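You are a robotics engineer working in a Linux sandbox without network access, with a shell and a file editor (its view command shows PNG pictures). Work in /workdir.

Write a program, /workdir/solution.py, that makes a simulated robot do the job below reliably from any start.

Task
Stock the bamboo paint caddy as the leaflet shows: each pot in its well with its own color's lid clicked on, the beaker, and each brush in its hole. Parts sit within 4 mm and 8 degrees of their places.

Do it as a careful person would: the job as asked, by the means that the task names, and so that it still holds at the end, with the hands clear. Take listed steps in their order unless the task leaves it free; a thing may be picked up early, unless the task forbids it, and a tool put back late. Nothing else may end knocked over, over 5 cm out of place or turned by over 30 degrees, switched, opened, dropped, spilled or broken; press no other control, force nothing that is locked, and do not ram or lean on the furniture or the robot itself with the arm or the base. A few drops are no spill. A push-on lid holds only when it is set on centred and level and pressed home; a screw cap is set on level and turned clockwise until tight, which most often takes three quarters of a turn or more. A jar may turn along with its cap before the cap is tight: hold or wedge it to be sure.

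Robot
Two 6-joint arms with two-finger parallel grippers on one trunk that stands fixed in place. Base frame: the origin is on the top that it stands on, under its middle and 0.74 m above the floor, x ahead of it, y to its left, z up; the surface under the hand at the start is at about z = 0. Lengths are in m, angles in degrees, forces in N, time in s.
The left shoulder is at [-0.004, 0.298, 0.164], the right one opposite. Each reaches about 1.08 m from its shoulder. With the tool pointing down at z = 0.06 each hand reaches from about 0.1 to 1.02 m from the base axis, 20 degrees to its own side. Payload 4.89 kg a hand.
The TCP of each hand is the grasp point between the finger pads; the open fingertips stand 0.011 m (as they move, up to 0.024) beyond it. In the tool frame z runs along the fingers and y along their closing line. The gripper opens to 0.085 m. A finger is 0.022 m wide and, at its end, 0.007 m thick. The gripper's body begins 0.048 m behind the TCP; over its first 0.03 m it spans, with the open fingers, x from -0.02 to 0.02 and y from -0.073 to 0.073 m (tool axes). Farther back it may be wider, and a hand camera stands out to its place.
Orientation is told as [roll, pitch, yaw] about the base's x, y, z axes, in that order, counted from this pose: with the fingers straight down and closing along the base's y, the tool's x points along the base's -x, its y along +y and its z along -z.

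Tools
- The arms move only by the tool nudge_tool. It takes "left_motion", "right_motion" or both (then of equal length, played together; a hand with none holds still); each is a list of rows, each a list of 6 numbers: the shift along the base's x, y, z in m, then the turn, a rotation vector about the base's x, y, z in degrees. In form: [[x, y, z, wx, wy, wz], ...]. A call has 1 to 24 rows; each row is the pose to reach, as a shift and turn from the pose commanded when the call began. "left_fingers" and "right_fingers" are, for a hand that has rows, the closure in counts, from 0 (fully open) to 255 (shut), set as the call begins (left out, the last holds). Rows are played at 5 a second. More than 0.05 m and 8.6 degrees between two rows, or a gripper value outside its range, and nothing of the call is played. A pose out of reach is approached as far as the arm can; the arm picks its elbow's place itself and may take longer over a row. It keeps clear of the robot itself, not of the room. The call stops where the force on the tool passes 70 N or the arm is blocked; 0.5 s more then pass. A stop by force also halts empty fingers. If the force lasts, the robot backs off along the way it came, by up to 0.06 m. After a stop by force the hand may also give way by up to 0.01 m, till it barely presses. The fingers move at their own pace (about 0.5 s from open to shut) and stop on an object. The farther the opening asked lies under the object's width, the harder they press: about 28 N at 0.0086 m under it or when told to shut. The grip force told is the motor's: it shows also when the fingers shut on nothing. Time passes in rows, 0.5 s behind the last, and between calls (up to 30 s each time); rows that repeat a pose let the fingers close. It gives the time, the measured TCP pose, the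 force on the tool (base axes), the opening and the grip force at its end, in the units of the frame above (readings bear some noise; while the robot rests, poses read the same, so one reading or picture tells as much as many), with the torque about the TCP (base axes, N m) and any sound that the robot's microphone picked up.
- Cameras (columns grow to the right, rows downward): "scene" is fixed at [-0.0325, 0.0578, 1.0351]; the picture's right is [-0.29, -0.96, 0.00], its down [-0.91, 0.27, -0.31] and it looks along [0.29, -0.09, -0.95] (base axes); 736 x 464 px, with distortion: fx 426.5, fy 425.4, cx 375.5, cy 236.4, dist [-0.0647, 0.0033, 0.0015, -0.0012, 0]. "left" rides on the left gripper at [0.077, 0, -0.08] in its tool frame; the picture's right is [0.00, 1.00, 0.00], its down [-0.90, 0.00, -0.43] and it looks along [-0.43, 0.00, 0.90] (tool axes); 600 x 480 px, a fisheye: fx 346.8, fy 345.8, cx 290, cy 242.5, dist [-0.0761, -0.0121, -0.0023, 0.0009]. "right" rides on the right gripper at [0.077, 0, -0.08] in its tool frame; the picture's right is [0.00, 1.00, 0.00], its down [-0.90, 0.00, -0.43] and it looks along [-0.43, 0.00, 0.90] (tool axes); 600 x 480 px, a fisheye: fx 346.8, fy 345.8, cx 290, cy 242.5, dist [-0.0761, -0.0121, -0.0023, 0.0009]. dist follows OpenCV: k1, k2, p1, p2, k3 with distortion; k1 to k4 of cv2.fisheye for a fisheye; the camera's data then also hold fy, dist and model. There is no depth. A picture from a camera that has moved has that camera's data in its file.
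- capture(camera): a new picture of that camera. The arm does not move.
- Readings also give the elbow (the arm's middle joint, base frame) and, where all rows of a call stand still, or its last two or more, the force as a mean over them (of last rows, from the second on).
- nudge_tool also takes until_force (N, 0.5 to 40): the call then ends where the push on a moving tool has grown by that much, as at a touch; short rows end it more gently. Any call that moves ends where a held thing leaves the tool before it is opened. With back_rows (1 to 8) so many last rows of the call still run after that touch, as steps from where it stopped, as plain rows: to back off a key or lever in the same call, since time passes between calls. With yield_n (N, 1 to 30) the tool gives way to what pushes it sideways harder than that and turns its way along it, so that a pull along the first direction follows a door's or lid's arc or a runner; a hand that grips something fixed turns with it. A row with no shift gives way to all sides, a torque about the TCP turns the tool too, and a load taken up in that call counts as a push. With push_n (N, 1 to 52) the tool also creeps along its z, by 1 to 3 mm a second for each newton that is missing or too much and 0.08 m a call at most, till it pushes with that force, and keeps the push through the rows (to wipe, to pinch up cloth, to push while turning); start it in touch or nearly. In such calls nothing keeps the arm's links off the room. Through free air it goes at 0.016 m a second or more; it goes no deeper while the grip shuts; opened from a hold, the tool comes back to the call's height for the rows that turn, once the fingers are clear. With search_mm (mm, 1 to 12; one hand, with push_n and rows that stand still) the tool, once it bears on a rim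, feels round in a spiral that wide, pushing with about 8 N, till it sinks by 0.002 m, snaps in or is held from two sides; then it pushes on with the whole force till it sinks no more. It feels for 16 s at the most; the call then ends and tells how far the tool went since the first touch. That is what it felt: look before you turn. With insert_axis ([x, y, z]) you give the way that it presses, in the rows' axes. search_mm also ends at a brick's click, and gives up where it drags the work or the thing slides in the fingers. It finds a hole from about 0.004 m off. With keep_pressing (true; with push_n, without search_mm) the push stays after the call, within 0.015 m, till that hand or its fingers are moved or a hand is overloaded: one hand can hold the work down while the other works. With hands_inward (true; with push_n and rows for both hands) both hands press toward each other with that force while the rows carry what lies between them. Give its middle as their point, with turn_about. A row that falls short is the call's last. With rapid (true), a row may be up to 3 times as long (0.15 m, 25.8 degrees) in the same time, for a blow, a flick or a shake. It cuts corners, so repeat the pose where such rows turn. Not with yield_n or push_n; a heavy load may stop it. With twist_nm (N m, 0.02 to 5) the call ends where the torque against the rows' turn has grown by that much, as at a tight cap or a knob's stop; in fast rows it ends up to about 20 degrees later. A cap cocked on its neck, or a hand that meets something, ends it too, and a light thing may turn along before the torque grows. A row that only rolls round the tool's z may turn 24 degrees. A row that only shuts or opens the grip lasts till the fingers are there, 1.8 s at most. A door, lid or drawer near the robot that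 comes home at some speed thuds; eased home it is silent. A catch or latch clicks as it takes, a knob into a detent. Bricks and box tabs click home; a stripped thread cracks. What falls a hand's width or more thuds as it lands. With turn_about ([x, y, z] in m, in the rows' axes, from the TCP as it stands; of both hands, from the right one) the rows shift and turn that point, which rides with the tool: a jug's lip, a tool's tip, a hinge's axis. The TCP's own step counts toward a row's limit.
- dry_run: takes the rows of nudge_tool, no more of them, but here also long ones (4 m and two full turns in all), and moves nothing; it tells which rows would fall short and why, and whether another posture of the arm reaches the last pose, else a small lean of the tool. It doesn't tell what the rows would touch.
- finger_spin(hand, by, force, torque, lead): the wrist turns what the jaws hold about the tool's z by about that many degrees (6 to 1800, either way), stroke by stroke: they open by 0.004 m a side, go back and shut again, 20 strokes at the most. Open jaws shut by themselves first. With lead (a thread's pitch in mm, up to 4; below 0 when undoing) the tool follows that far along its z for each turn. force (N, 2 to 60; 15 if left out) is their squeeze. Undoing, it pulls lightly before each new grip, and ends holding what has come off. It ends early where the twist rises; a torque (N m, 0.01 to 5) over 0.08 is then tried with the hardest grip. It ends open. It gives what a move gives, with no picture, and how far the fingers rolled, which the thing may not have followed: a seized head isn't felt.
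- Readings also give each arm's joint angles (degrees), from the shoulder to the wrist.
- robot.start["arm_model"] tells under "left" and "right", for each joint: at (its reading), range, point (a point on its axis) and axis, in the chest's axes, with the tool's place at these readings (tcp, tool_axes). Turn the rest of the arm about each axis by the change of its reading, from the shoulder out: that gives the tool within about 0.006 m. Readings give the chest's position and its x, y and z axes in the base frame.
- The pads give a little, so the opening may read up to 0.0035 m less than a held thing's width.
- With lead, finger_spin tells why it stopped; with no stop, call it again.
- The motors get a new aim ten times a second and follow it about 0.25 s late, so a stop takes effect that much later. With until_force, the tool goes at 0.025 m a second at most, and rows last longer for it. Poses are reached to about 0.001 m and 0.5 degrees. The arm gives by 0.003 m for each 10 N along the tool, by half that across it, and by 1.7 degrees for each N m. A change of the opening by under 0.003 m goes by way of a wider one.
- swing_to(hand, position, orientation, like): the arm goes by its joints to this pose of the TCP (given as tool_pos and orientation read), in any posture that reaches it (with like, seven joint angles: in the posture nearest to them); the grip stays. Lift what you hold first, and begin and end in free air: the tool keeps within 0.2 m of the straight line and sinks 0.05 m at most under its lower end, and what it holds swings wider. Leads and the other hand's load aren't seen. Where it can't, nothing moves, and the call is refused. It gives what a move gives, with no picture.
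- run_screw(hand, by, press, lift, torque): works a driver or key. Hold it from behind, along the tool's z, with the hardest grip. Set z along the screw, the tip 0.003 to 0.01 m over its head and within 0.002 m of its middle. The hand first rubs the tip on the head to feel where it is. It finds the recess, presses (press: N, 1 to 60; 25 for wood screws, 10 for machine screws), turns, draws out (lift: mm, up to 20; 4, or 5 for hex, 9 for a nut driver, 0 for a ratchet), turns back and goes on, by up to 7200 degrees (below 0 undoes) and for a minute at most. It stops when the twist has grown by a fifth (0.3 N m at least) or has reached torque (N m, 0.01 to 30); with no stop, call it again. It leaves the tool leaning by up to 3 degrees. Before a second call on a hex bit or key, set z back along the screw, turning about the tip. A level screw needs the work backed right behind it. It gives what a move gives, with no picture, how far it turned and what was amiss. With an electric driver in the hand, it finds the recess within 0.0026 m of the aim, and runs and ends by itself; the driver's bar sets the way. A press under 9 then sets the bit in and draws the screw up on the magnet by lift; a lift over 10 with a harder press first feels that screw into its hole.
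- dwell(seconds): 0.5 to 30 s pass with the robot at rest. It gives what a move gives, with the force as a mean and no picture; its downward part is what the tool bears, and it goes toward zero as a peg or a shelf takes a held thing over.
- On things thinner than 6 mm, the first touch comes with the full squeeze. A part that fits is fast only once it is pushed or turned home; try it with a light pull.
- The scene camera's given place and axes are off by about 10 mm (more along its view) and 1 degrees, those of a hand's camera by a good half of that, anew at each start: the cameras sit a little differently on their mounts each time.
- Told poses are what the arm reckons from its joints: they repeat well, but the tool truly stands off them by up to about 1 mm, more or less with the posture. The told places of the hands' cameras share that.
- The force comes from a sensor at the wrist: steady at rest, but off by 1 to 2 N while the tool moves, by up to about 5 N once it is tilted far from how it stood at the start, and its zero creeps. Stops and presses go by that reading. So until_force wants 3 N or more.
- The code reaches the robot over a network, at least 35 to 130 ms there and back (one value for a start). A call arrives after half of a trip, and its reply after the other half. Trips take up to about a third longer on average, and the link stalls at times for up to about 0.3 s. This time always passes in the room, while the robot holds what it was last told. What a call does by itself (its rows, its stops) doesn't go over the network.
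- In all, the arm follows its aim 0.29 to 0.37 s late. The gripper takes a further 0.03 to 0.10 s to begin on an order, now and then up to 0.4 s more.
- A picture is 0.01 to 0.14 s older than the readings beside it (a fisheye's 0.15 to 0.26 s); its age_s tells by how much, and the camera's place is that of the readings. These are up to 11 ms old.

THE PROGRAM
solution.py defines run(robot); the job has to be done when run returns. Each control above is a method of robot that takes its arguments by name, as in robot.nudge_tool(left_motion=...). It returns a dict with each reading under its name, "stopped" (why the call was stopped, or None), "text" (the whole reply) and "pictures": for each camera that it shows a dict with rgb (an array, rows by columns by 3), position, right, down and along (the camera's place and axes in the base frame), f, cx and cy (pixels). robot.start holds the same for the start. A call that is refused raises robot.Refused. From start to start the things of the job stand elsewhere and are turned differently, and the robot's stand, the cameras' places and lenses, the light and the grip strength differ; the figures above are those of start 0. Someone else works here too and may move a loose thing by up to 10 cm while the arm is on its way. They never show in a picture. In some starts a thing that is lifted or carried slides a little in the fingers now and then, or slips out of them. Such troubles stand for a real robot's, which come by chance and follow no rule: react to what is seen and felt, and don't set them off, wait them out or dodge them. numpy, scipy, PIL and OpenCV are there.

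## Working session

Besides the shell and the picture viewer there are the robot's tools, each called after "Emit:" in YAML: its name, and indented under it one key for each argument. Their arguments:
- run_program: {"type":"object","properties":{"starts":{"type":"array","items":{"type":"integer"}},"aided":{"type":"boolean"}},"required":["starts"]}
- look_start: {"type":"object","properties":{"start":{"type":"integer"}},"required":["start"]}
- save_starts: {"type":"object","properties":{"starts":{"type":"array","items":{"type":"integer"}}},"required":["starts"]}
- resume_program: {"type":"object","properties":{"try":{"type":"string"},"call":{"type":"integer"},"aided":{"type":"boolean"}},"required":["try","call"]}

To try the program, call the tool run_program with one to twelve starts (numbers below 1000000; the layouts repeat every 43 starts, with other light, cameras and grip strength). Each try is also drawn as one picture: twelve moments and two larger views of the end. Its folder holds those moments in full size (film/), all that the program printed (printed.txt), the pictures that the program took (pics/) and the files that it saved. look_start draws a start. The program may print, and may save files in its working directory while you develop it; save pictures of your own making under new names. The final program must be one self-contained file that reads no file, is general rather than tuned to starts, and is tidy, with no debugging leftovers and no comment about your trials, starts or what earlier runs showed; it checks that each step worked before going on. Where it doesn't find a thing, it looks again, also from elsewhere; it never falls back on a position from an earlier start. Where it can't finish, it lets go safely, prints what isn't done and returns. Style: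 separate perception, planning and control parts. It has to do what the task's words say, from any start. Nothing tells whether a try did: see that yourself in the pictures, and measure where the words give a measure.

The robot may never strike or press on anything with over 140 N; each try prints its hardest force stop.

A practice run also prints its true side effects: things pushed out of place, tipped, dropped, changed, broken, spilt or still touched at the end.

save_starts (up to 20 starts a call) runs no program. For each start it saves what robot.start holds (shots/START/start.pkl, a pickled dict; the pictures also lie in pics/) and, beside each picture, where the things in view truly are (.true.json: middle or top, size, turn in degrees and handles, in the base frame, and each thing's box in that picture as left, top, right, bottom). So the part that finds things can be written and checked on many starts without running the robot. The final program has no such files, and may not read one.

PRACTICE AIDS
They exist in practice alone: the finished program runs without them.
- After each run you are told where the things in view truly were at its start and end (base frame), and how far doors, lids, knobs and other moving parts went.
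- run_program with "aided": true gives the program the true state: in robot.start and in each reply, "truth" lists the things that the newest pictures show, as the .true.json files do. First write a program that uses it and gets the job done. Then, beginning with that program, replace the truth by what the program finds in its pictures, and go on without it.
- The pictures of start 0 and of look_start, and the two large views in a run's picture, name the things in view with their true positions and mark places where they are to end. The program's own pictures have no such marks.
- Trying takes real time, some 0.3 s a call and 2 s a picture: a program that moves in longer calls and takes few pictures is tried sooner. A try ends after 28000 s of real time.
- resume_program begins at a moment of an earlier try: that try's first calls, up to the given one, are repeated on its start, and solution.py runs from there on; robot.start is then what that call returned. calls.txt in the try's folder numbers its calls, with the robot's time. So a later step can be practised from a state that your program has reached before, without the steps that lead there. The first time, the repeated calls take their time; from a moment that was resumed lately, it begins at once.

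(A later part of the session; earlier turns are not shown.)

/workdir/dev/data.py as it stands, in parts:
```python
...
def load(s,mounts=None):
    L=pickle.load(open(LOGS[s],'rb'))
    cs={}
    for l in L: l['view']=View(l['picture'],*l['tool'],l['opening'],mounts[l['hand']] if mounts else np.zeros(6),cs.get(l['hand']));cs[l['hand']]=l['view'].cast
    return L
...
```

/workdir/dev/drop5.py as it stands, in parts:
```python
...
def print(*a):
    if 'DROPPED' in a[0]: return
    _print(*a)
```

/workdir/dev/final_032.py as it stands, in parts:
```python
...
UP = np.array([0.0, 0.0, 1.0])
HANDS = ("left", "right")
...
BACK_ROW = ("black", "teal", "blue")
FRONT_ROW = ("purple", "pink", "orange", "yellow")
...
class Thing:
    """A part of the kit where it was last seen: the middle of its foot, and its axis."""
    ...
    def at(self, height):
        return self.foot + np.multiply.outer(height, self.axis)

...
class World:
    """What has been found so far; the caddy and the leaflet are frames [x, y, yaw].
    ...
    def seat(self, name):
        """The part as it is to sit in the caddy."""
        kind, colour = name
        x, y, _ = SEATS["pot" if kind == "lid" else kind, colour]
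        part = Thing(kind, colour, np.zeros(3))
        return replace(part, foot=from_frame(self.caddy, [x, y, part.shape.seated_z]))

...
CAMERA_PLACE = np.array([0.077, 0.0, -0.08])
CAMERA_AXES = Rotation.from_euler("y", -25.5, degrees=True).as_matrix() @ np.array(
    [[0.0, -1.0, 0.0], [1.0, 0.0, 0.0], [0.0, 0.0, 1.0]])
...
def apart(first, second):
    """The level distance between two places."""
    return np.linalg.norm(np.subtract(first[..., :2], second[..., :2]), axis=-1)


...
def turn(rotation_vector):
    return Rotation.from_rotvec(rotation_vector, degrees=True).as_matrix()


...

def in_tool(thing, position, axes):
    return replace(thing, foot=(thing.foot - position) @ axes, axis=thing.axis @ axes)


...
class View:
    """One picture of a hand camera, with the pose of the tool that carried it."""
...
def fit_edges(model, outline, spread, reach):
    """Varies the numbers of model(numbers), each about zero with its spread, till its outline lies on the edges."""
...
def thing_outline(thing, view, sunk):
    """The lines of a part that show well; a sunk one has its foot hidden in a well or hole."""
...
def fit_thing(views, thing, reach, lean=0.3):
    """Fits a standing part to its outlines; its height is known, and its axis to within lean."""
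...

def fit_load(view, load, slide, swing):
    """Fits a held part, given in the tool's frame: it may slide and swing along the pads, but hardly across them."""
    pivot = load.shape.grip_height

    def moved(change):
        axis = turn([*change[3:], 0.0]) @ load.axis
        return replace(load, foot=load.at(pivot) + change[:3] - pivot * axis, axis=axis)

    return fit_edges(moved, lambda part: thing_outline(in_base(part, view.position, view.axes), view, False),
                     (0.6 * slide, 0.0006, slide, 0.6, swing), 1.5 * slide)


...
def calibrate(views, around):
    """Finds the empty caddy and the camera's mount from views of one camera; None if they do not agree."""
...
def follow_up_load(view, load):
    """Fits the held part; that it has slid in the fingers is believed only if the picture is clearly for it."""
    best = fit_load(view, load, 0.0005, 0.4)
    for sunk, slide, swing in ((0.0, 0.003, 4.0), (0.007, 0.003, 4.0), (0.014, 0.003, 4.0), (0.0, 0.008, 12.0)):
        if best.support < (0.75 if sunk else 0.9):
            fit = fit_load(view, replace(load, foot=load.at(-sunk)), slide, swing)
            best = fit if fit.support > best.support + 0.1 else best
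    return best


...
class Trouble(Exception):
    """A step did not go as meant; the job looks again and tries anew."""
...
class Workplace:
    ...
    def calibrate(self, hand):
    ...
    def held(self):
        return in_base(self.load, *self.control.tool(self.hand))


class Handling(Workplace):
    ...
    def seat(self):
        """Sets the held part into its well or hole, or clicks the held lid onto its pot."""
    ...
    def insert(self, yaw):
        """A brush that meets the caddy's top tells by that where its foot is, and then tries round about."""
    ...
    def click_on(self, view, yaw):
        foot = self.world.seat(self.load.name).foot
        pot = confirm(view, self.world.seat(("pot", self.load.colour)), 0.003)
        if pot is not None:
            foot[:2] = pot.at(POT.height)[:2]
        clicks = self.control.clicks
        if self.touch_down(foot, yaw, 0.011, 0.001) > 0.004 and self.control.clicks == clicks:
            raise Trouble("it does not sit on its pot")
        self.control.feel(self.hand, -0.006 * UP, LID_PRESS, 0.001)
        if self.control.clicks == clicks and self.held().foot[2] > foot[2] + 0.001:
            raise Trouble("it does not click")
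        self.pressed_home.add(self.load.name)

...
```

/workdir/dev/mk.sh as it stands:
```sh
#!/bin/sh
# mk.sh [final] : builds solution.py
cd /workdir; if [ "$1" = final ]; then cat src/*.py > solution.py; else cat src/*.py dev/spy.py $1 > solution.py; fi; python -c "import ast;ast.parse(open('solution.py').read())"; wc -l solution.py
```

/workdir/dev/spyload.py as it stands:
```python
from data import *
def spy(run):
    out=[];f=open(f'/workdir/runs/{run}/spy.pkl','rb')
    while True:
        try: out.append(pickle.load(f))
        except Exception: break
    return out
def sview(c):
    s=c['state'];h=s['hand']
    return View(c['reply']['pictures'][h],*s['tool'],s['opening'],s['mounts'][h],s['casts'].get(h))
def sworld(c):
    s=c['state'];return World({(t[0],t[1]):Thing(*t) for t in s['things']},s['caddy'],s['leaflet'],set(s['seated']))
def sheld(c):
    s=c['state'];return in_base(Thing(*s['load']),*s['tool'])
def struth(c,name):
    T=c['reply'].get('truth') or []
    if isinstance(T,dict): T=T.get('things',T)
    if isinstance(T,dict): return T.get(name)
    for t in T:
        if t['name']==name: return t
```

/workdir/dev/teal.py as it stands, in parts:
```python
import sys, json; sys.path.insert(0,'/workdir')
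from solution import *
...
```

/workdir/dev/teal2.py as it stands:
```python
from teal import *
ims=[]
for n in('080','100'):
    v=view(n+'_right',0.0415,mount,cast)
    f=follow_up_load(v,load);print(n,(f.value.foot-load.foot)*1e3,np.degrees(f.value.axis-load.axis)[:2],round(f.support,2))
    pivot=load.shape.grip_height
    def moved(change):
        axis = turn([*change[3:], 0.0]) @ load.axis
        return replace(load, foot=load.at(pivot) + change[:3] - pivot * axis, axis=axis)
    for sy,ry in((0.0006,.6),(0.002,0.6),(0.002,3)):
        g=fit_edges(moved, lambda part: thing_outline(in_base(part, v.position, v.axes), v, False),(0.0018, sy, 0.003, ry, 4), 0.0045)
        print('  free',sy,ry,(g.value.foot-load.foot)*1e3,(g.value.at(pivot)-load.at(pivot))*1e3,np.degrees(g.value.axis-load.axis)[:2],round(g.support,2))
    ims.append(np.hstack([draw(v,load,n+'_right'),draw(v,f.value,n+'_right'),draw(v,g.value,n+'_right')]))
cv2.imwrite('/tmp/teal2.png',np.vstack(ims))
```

```bash
cd /workdir && cp dev/final_032.py solution.py && md5sum solution.py && cat > dev/lidz.py <<'E'
import sys, json, glob, os; sys.path.insert(0,'/workdir')
from solution import *
from multiprocessing import Pool
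np.set_printoptions(precision=1,suppress=True,linewidth=200)
C={64476:[(0.365,-0.078,-88)],88115:[(0.445,-0.053,-87)],3211:[(0.35,-0.279,17)],79607:[(0.384,0.004,-175)],69036:[(0.45,-0.078,84)],7904:[(0.254,-0.159,-23)],68255:[(0.384,0.004,-175)],10725:[(0.264,-0.175,177)],79189:[(0.339,-0.073,-76)],54816:[(0.33,-0.126,-7)],79212:[(0.183,-0.116,-96),(0.202,-0.094,-89)],37741:[(0.254,-0.12,168)]}
def view(f,opening=0.06,mount=np.zeros(6),cast=None):
    p=json.load(open(f[:-4]+'.json')); p['rgb']=cv2.imread(f)[...,::-1].copy()
    E=Rotation.from_matrix(np.array([p['right'],p['down'],p['along']]).T).as_matrix()
    axes=E@CAMERA_AXES.T
    return View(p,np.array(p['position'])-axes@CAMERA_PLACE,axes,opening,mount,cast)
def one(s):
    cv2.setNumThreads(1)
    fs=[f for f in sorted(glob.glob(f'runs/032_start{s}/pics/*.png')) if '000_' not in f]
    cal={}
    for h in HANDS:
        mine=[f for f in fs[:14] if h in f]; cast=view(mine[0],0.085).cast
        cal[h]=calibrate([view(f,0.085,cast=cast) for f in mine],np.array(C[s][0],float)).value[1],cast
    vs=[view(f,0.06,*cal['left' if 'left' in f else 'right']) for f in fs[-19:]]
    w=World(caddy=np.array(C[s][-1],float)); out=[]
    for c in FRONT_ROW+BACK_ROW:
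        lid=w.seat(('lid',c))
        good=[v for v in vs if (f:=fit_thing([v],lid,0.003)).support>0.7 and f.in_view>0.9]
        def moved(ch): return replace(lid,foot=lid.foot+ch[:3],axis=turn([*ch[3:],0])@UP)
        f=fit_edges(moved,lambda p:[e for v in good for e in thing_outline(p,v,True)],(0.003,0.003,0.003,3,3),0.003)
        out.append((1e3*(f.value.foot-lid.foot)[2],1e3*apart(f.value.foot,lid.foot),f.value.lean,len(good)))
    out=np.array(out); z=out[:,0]-np.median(out[:4,0])
    return f"{s:6d} dz front {z[:4]} back {z[4:]} | most off {out[:,1].max():.1f} mm, lean {out[:,2].max():.1f}, views>={out[:,3].min():.0f}"
with Pool(4) as p: print('\n'.join(p.map(one,C)))
E
python dev/lidz.py
```

```text
80eae0960f789723631f26e36139340e  solution.py
 64476 dz front [-0.4 -1.3  0.4  0.4] back [-0.5 -0.7  0.2] | most off 3.6 mm, lean 4.8, views>=6
 88115 dz front [ 0.3 -1.2 -0.1  0.1] back [-0.9 -0.3 -0. ] | most off 1.4 mm, lean 5.2, views>=6
  3211 dz front [-0.1 -0.4  0.1  0.8] back [0.4 0.3 0.5] | most off 2.2 mm, lean 2.2, views>=4
 79607 dz front [-0.6  0.3  0.7 -0.3] back [ 0.   0.  -1.2] | most off 3.2 mm, lean 1.9, views>=4
 69036 dz front [-0.5  0.5  0.  -0. ] back [-0.5 -0.4 -0.1] | most off 1.6 mm, lean 1.6, views>=6
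  7904 dz front [-0.3 -0.5  0.3  0.6] back [0.5 0.6 0. ] | most off 1.5 mm, lean 2.2, views>=3
 68255 dz front [-0.6 -0.2  0.3  0.2] back [-0.1  0.2 -2.2] | most off 1.7 mm, lean 1.6, views>=3
 10725 dz front [-1.4  0.1  0.3 -0.1] back [-0.3 -0.1 -1.2] | most off 2.4 mm, lean 1.2, views>=3
 79189 dz front [-0.2  0.5 -0.1  0.1] back [ 0.2 -0.  -0.5] | most off 1.3 mm, lean 1.5, views>=6
 54816 dz front [-0.3  0.2  0.9 -0.2] back [ 0.5  0.5 -0.7] | most off 2.1 mm, lean 2.4, views>=5
 79212 dz front [-0.1 -0.8  0.3  0.1] back [-0.2 -0.2 -0.3] | most off 1.3 mm, lean 2.8, views>=6
 37741 dz front [-1.1 -0.   0.3  0. ] back [-0.3 -0.4 -0. ] | most off 1.7 mm, lean 1.7, views>=1
```

```bash
cd /workdir && ls src && python - <<'E'
import glob
def sub(old,new):
    hits=[f for f in glob.glob('src/*.py') if old in open(f).read()]
    assert len(hits)==1 and open(hits[0]).read().count(old)==1,(old,hits)
    s=open(hits[0]).read().replace(old,new);open(hits[0],'w').write(s)
sub('''def fit_load(view, load, slide, swing):
    """Fits a held part, given in the tool's frame: it may slide and swing along the pads, but hardly across them."""''',
'''def fit_load(view, load, slide, swing, cant=0.6):
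    """Fits a held part, given in the tool's frame: it may slide and swing along the pads, and cant across them."""''')
sub("(0.6 * slide, 0.0006, slide, 0.6, swing), 1.5 * slide)","(0.6 * slide, 0.0006, slide, cant, swing), 1.5 * slide)")
sub('''    for sunk, slide, swing in ((0.0, 0.003, 4.0), (0.007, 0.003, 4.0), (0.014, 0.003, 4.0), (0.0, 0.008, 12.0)):
        if best.support < (0.75 if sunk else 0.9):
            fit = fit_load(view, replace(load, foot=load.at(-sunk)), slide, swing)
''','''    for enough, sunk, *play in ((0.9, 0.0, 0.003, 4.0), (0.75, 0.0, 0.003, 4.0, 3.0), (0.75, 0.007, 0.003, 4.0),
                                (0.75, 0.014, 0.003, 4.0), (0.9, 0.0, 0.008, 12.0)):
        if best.support < enough:
            fit = fit_load(view, replace(load, foot=load.at(-sunk)), *play)
''')
sub('''        if self.control.clicks == clicks and self.held().foot[2] > foot[2] + 0.001:
            raise Trouble("it does not click")
''','''        if self.control.clicks == clicks:
            if self.held().foot[2] > foot[2] + 0.001:
                raise Trouble("it does not click")
            print(f"{self.load.colour} lid: it went all the way down, but no click was heard")
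''')
E
sh dev/mk.sh final; diff solution.py dev/final_032.py; head -20 dev/data.py
cat > dev/cant.py <<'E'
import sys,glob; sys.path.insert(0,'/workdir/dev')
from spyload import *
import final_032 as old
from multiprocessing import Pool
np.set_printoptions(precision=1,suppress=True,linewidth=200)
def one(d):
    cv2.setNumThreads(1); out=[];n=0;low=0
    for c in spy(d.split('/')[1]):
        s=c.get('state')
        if s and s['load'] and s['where'][-2:][0]=='seat':
            v=sview(c);l=Thing(*s['load']);a=old.follow_up_load(v,l);b=follow_up_load(v,l);n+=1;low+=b.support<0.75
            if np.linalg.norm(a.value.foot-b.value.foot)>1e-5:
                out.append(f"{d} {c['n']} {l.name} old {(a.value.foot-l.foot)*1e3} {a.support:.2f} new {(b.value.foot-l.foot)*1e3} {np.degrees(b.value.axis-l.axis)[:2]} {b.support:.2f}")
    return n,low,out
ds=[d for d in sorted(glob.glob('runs/*/spy.pkl')) if 24<=int(d[5:8])]
with Pool(4) as p: R=p.map(one,ds,1)
print(len(ds),'tries',sum(r[0] for r in R),'loads',sum(r[1] for r in R),'low');print('\n'.join(sum([r[2] for r in R],[])))
E
python dev/cant.py; python dev/teal2.py | grep -v free
```

```text
a_head.py
b1_view.py
b2_fit.py
b3_find.py
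b4_fallen.py
c_kin.py
d_plan.py
e_ctrl.py
f_job.py
2154 solution.py
567,568c567,568
< def fit_load(view, load, slide, swing, cant=0.6):
<     """Fits a held part, given in the tool's frame: it may slide and swing along the pads, and cant across them."""
---
> def fit_load(view, load, slide, swing):
>     """Fits a held part, given in the tool's frame: it may slide and swing along the pads, but hardly across them."""
576c576
<                      (0.6 * slide, 0.0006, slide, cant, swing), 1.5 * slide)
---
>                      (0.6 * slide, 0.0006, slide, 0.6, swing), 1.5 * slide)
810,813c810,812
<     for enough, sunk, *play in ((0.9, 0.0, 0.003, 4.0), (0.75, 0.0, 0.003, 4.0, 3.0), (0.75, 0.007, 0.003, 4.0),
<                                 (0.75, 0.014, 0.003, 4.0), (0.9, 0.0, 0.008, 12.0)):
<         if best.support < enough:
<             fit = fit_load(view, replace(load, foot=load.at(-sunk)), *play)
---
>     for sunk, slide, swing in ((0.0, 0.003, 4.0), (0.007, 0.003, 4.0), (0.014, 0.003, 4.0), (0.0, 0.008, 12.0)):
>         if best.support < (0.75 if sunk else 0.9):
>             fit = fit_load(view, replace(load, foot=load.at(-sunk)), slide, swing)
1984,1987c1983,1984
<         if self.control.clicks == clicks:
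<             if self.held().foot[2] > foot[2] + 0.001:
<                 raise Trouble("it does not click")
<             print(f"{self.load.colour} lid: it went all the way down, but no click was heard")
---
>         if self.control.clicks == clicks and self.held().foot[2] > foot[2] + 0.001:
>             raise Trouble("it does not click")
import glob,os
exec(''.join(open(f).read() for f in sorted(glob.glob('/workdir/src/*.py'))))
from common import *
np.set_printoptions(precision=2,suppress=True,linewidth=200)
LOGS={int(f.split('start')[1].split('/')[0]):f for f in ['/workdir/runs/009_start20/log.pkl']+sorted(glob.glob('/workdir/runs/010_*/log.pkl'))}
def load(s,mounts=None):
    L=pickle.load(open(LOGS[s],'rb'))
    cs={}
    for l in L: l['view']=View(l['picture'],*l['tool'],l['opening'],mounts[l['hand']] if mounts else np.zeros(6),cs.get(l['hand']));cs[l['hand']]=l['view'].cast
    return L
def tworld(T):
    w=World()
    for n,t in T.items():
        k=n.split()
        if k[-1]=='caddy': w.caddy=np.r_[t['centre'][:2],t['yaw']]
        elif k[-1] in ('pot','lid','beaker','brush'): w.things[k[-1],k[0]]=Thing(k[-1],k[0],np.r_[t['centre'][:2],t['foot_top_z'][0]])
    if all(('lid',c) in w.things for c in ('orange','pink','purple')):
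      o,p,u=(w.things['lid',c].foot for c in ('orange','pink','purple'))
      for c,f in (('teal',o+(p-o)/3),('black',o+(p-o)*2/3),('blue',u+(p-o)*2/3)): w.things.setdefault(('lid',c),Thing('lid',c,f))
    return w
62 tries 0 loads 0 low

0.992553983618764 [  0.25  -0.12 168.39] [ 2.3   9.14 -0.7   0.12  0.13 -0.94]
[195.38  29.7    0.07] 0.8125
[ 0.2   0.03  0.04 60.    0.  ]
[-0.07 -0.   43.  ] [ 0.  0. -1.]
080 [-2.26  0.53  0.01] [ 0.46 -0.1 ] 0.9
100 [-2.03  3.7  -1.06] [ 1.02 -5.85] 0.91
```

```bash
cd /workdir && sed -i "s/s\['where'\]\[-2:\]\[0\]=='seat'/'seat' in s['where']/" dev/cant.py && python dev/cant.py
```

```text
62 tries 1080 loads 16 low
runs/026_start109/spy.pkl 75 ('pot', 'black') old [-0.1  0.3 -0.2] 0.63 new [-0.3 -2.6 -1. ] [0.8 4.8] 0.75
runs/026_start111/spy.pkl 64 ('pot', 'black') old [-0.6 -1.3 -0.6] 0.67 new [-0.6 -2.8 -0.9] [0.8 4.4] 0.95
runs/026_start111/spy.pkl 170 ('pot', 'orange') old [-0.2  0.  -0.4] 0.52 new [-0.6 -2.7 -1. ] [0.7 4.1] 0.92
runs/027_start109/spy.pkl 59 ('pot', 'black') old [-0.5  0.2  0.3] 0.81 new [-0.4  0.1  0.1] [0.9 0.4] 0.80
runs/028_start32/spy.pkl 288 ('lid', 'black') old [-0.4 -0.4 -1.4] 0.57 new [-0.2 -0.1 -1.3] [-0.5 -3.2] 0.96
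runs/029_start248/spy.pkl 139 ('pot', 'purple') old [-0.1  1.5 -0.4] 0.74 new [ 0.3  2.5 -1.2] [ 0.8 -3.7] 0.98
runs/029_start254/spy.pkl 339 ('beaker', 'white') old [-0.7  2.2 -4. ] 0.63 new [-0.2  4.1 -4.2] [ 0.6 -3.8] 0.97
runs/031_start302/spy.pkl 350 ('beaker', 'white') old [-0.7  1.8 -2.2] 0.81 new [-0.3  2.7 -2.3] [ 0.3 -2.4] 0.98
runs/031_start313/spy.pkl 174 ('pot', 'pink') old [-1.2 -0.5  0.2] 0.50 new [-0.6 -2.6 -1.1] [0.4 4.6] 0.85
runs/031_start313/spy.pkl 191 ('pot', 'orange') old [-0.1 -0.4 -0.3] 0.68 new [-0.2 -1.8 -0.8] [0.4 3. ] 0.86
runs/031_start321/spy.pkl 188 ('pot', 'pink') old [ 0.   1.1 -0.1] 0.55 new [-0.   2.6 -0.6] [ 1.1 -3.8] 0.84
```

Emit:
run_program:
  starts: [37741]
  aided: false

```text
start 37741: the program ran to its end; ended at 695 s after 427 calls; force stops 0; side effects: none; picture: runs/035_start37741/film.png
truly, at the start (base frame, m): bamboo paint caddy middle [0.254, -0.12, 0.012], turned 168.0 degrees; yellow paint pot middle [0.479, 0.063, 0.018], turned 40.0 degrees; orange paint pot middle [0.268, 0.11, 0.018], turned 40.0 degrees; pink paint pot middle [0.528, 0.274, 0.018], turned 101.0 degrees; purple paint pot middle [0.354, 0.16, 0.018], turned 165.0 degrees; blue paint pot middle [0.483, -0.019, 0.018], turned 27.0 degrees; teal paint pot middle [0.196, 0.03, 0.018], turned 168.0 degrees; black paint pot middle [0.378, 0.064, 0.018], turned 160.0 degrees; white beaker middle [0.248, 0.201, 0.031], turned 54.0 degrees; red mop brush middle [0.458, -0.458, 0.081], turned -86.0 degrees; green filbert brush middle [0.398, -0.463, 0.076], turned -86.0 degrees; blue detail brush middle [0.518, -0.454, 0.071], turned -86.0 degrees; yellow pot lid middle [0.311, -0.363, 0.024], turned -95.0 degrees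; orange pot lid middle [0.24, -0.278, 0.024], turned -95.0 degrees; pink pot lid middle [0.473, -0.299, 0.024], turned -95.0 degrees; purple pot lid middle [0.233, -0.356, 0.024], turned -95.0 degrees
truly, at the end (base frame, m): bamboo paint caddy middle [0.254, -0.12, 0.012], turned 168.0 degrees; yellow paint pot middle [0.384, -0.108, 0.026], turned 29.0 degrees; orange paint pot middle [0.32, -0.096, 0.026], turned 11.0 degrees; pink paint pot middle [0.256, -0.082, 0.026], turned 90.0 degrees; purple paint pot middle [0.192, -0.068, 0.026], turned 164.0 degrees; blue paint pot middle [0.368, -0.179, 0.026], turned 13.0 degrees; teal paint pot middle [0.305, -0.165, 0.026], turned 127.0 degrees; black paint pot middle [0.241, -0.152, 0.026], turned 150.0 degrees; white beaker middle [0.175, -0.138, 0.039], turned 25.0 degrees; red mop brush middle [0.114, -0.136, 0.083], turned 19.0 degrees; green filbert brush middle [0.123, -0.091, 0.078], turned -6.0 degrees; blue detail brush middle [0.133, -0.046, 0.073], turned -56.0 degrees; yellow pot lid middle [0.384, -0.108, 0.043], turned -85.0 degrees; orange pot lid middle [0.32, -0.096, 0.043], turned -85.0 degrees; pink pot lid middle [0.256, -0.082, 0.043], turned -95.0 degrees; purple pot lid middle [0.192, -0.068, 0.043], turned -95.0 degrees
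red brush: it does not show in its place
The caddy is stocked.
```

```bash
cd /workdir && md5sum solution.py && python -c "
import random
s=random.SystemRandom().sample(range(100000,900000),12);print(s,[x%43 for x in s])"
```

```text
671e687575afccb6e6a4d12460ef0ed0  solution.py
[201212, 249924, 139707, 317749, 141370, 200493, 584763, 437860, 628483, 110538, 557137, 569103] [15, 8, 0, 22, 29, 27, 6, 34, 38, 28, 29, 41]
```

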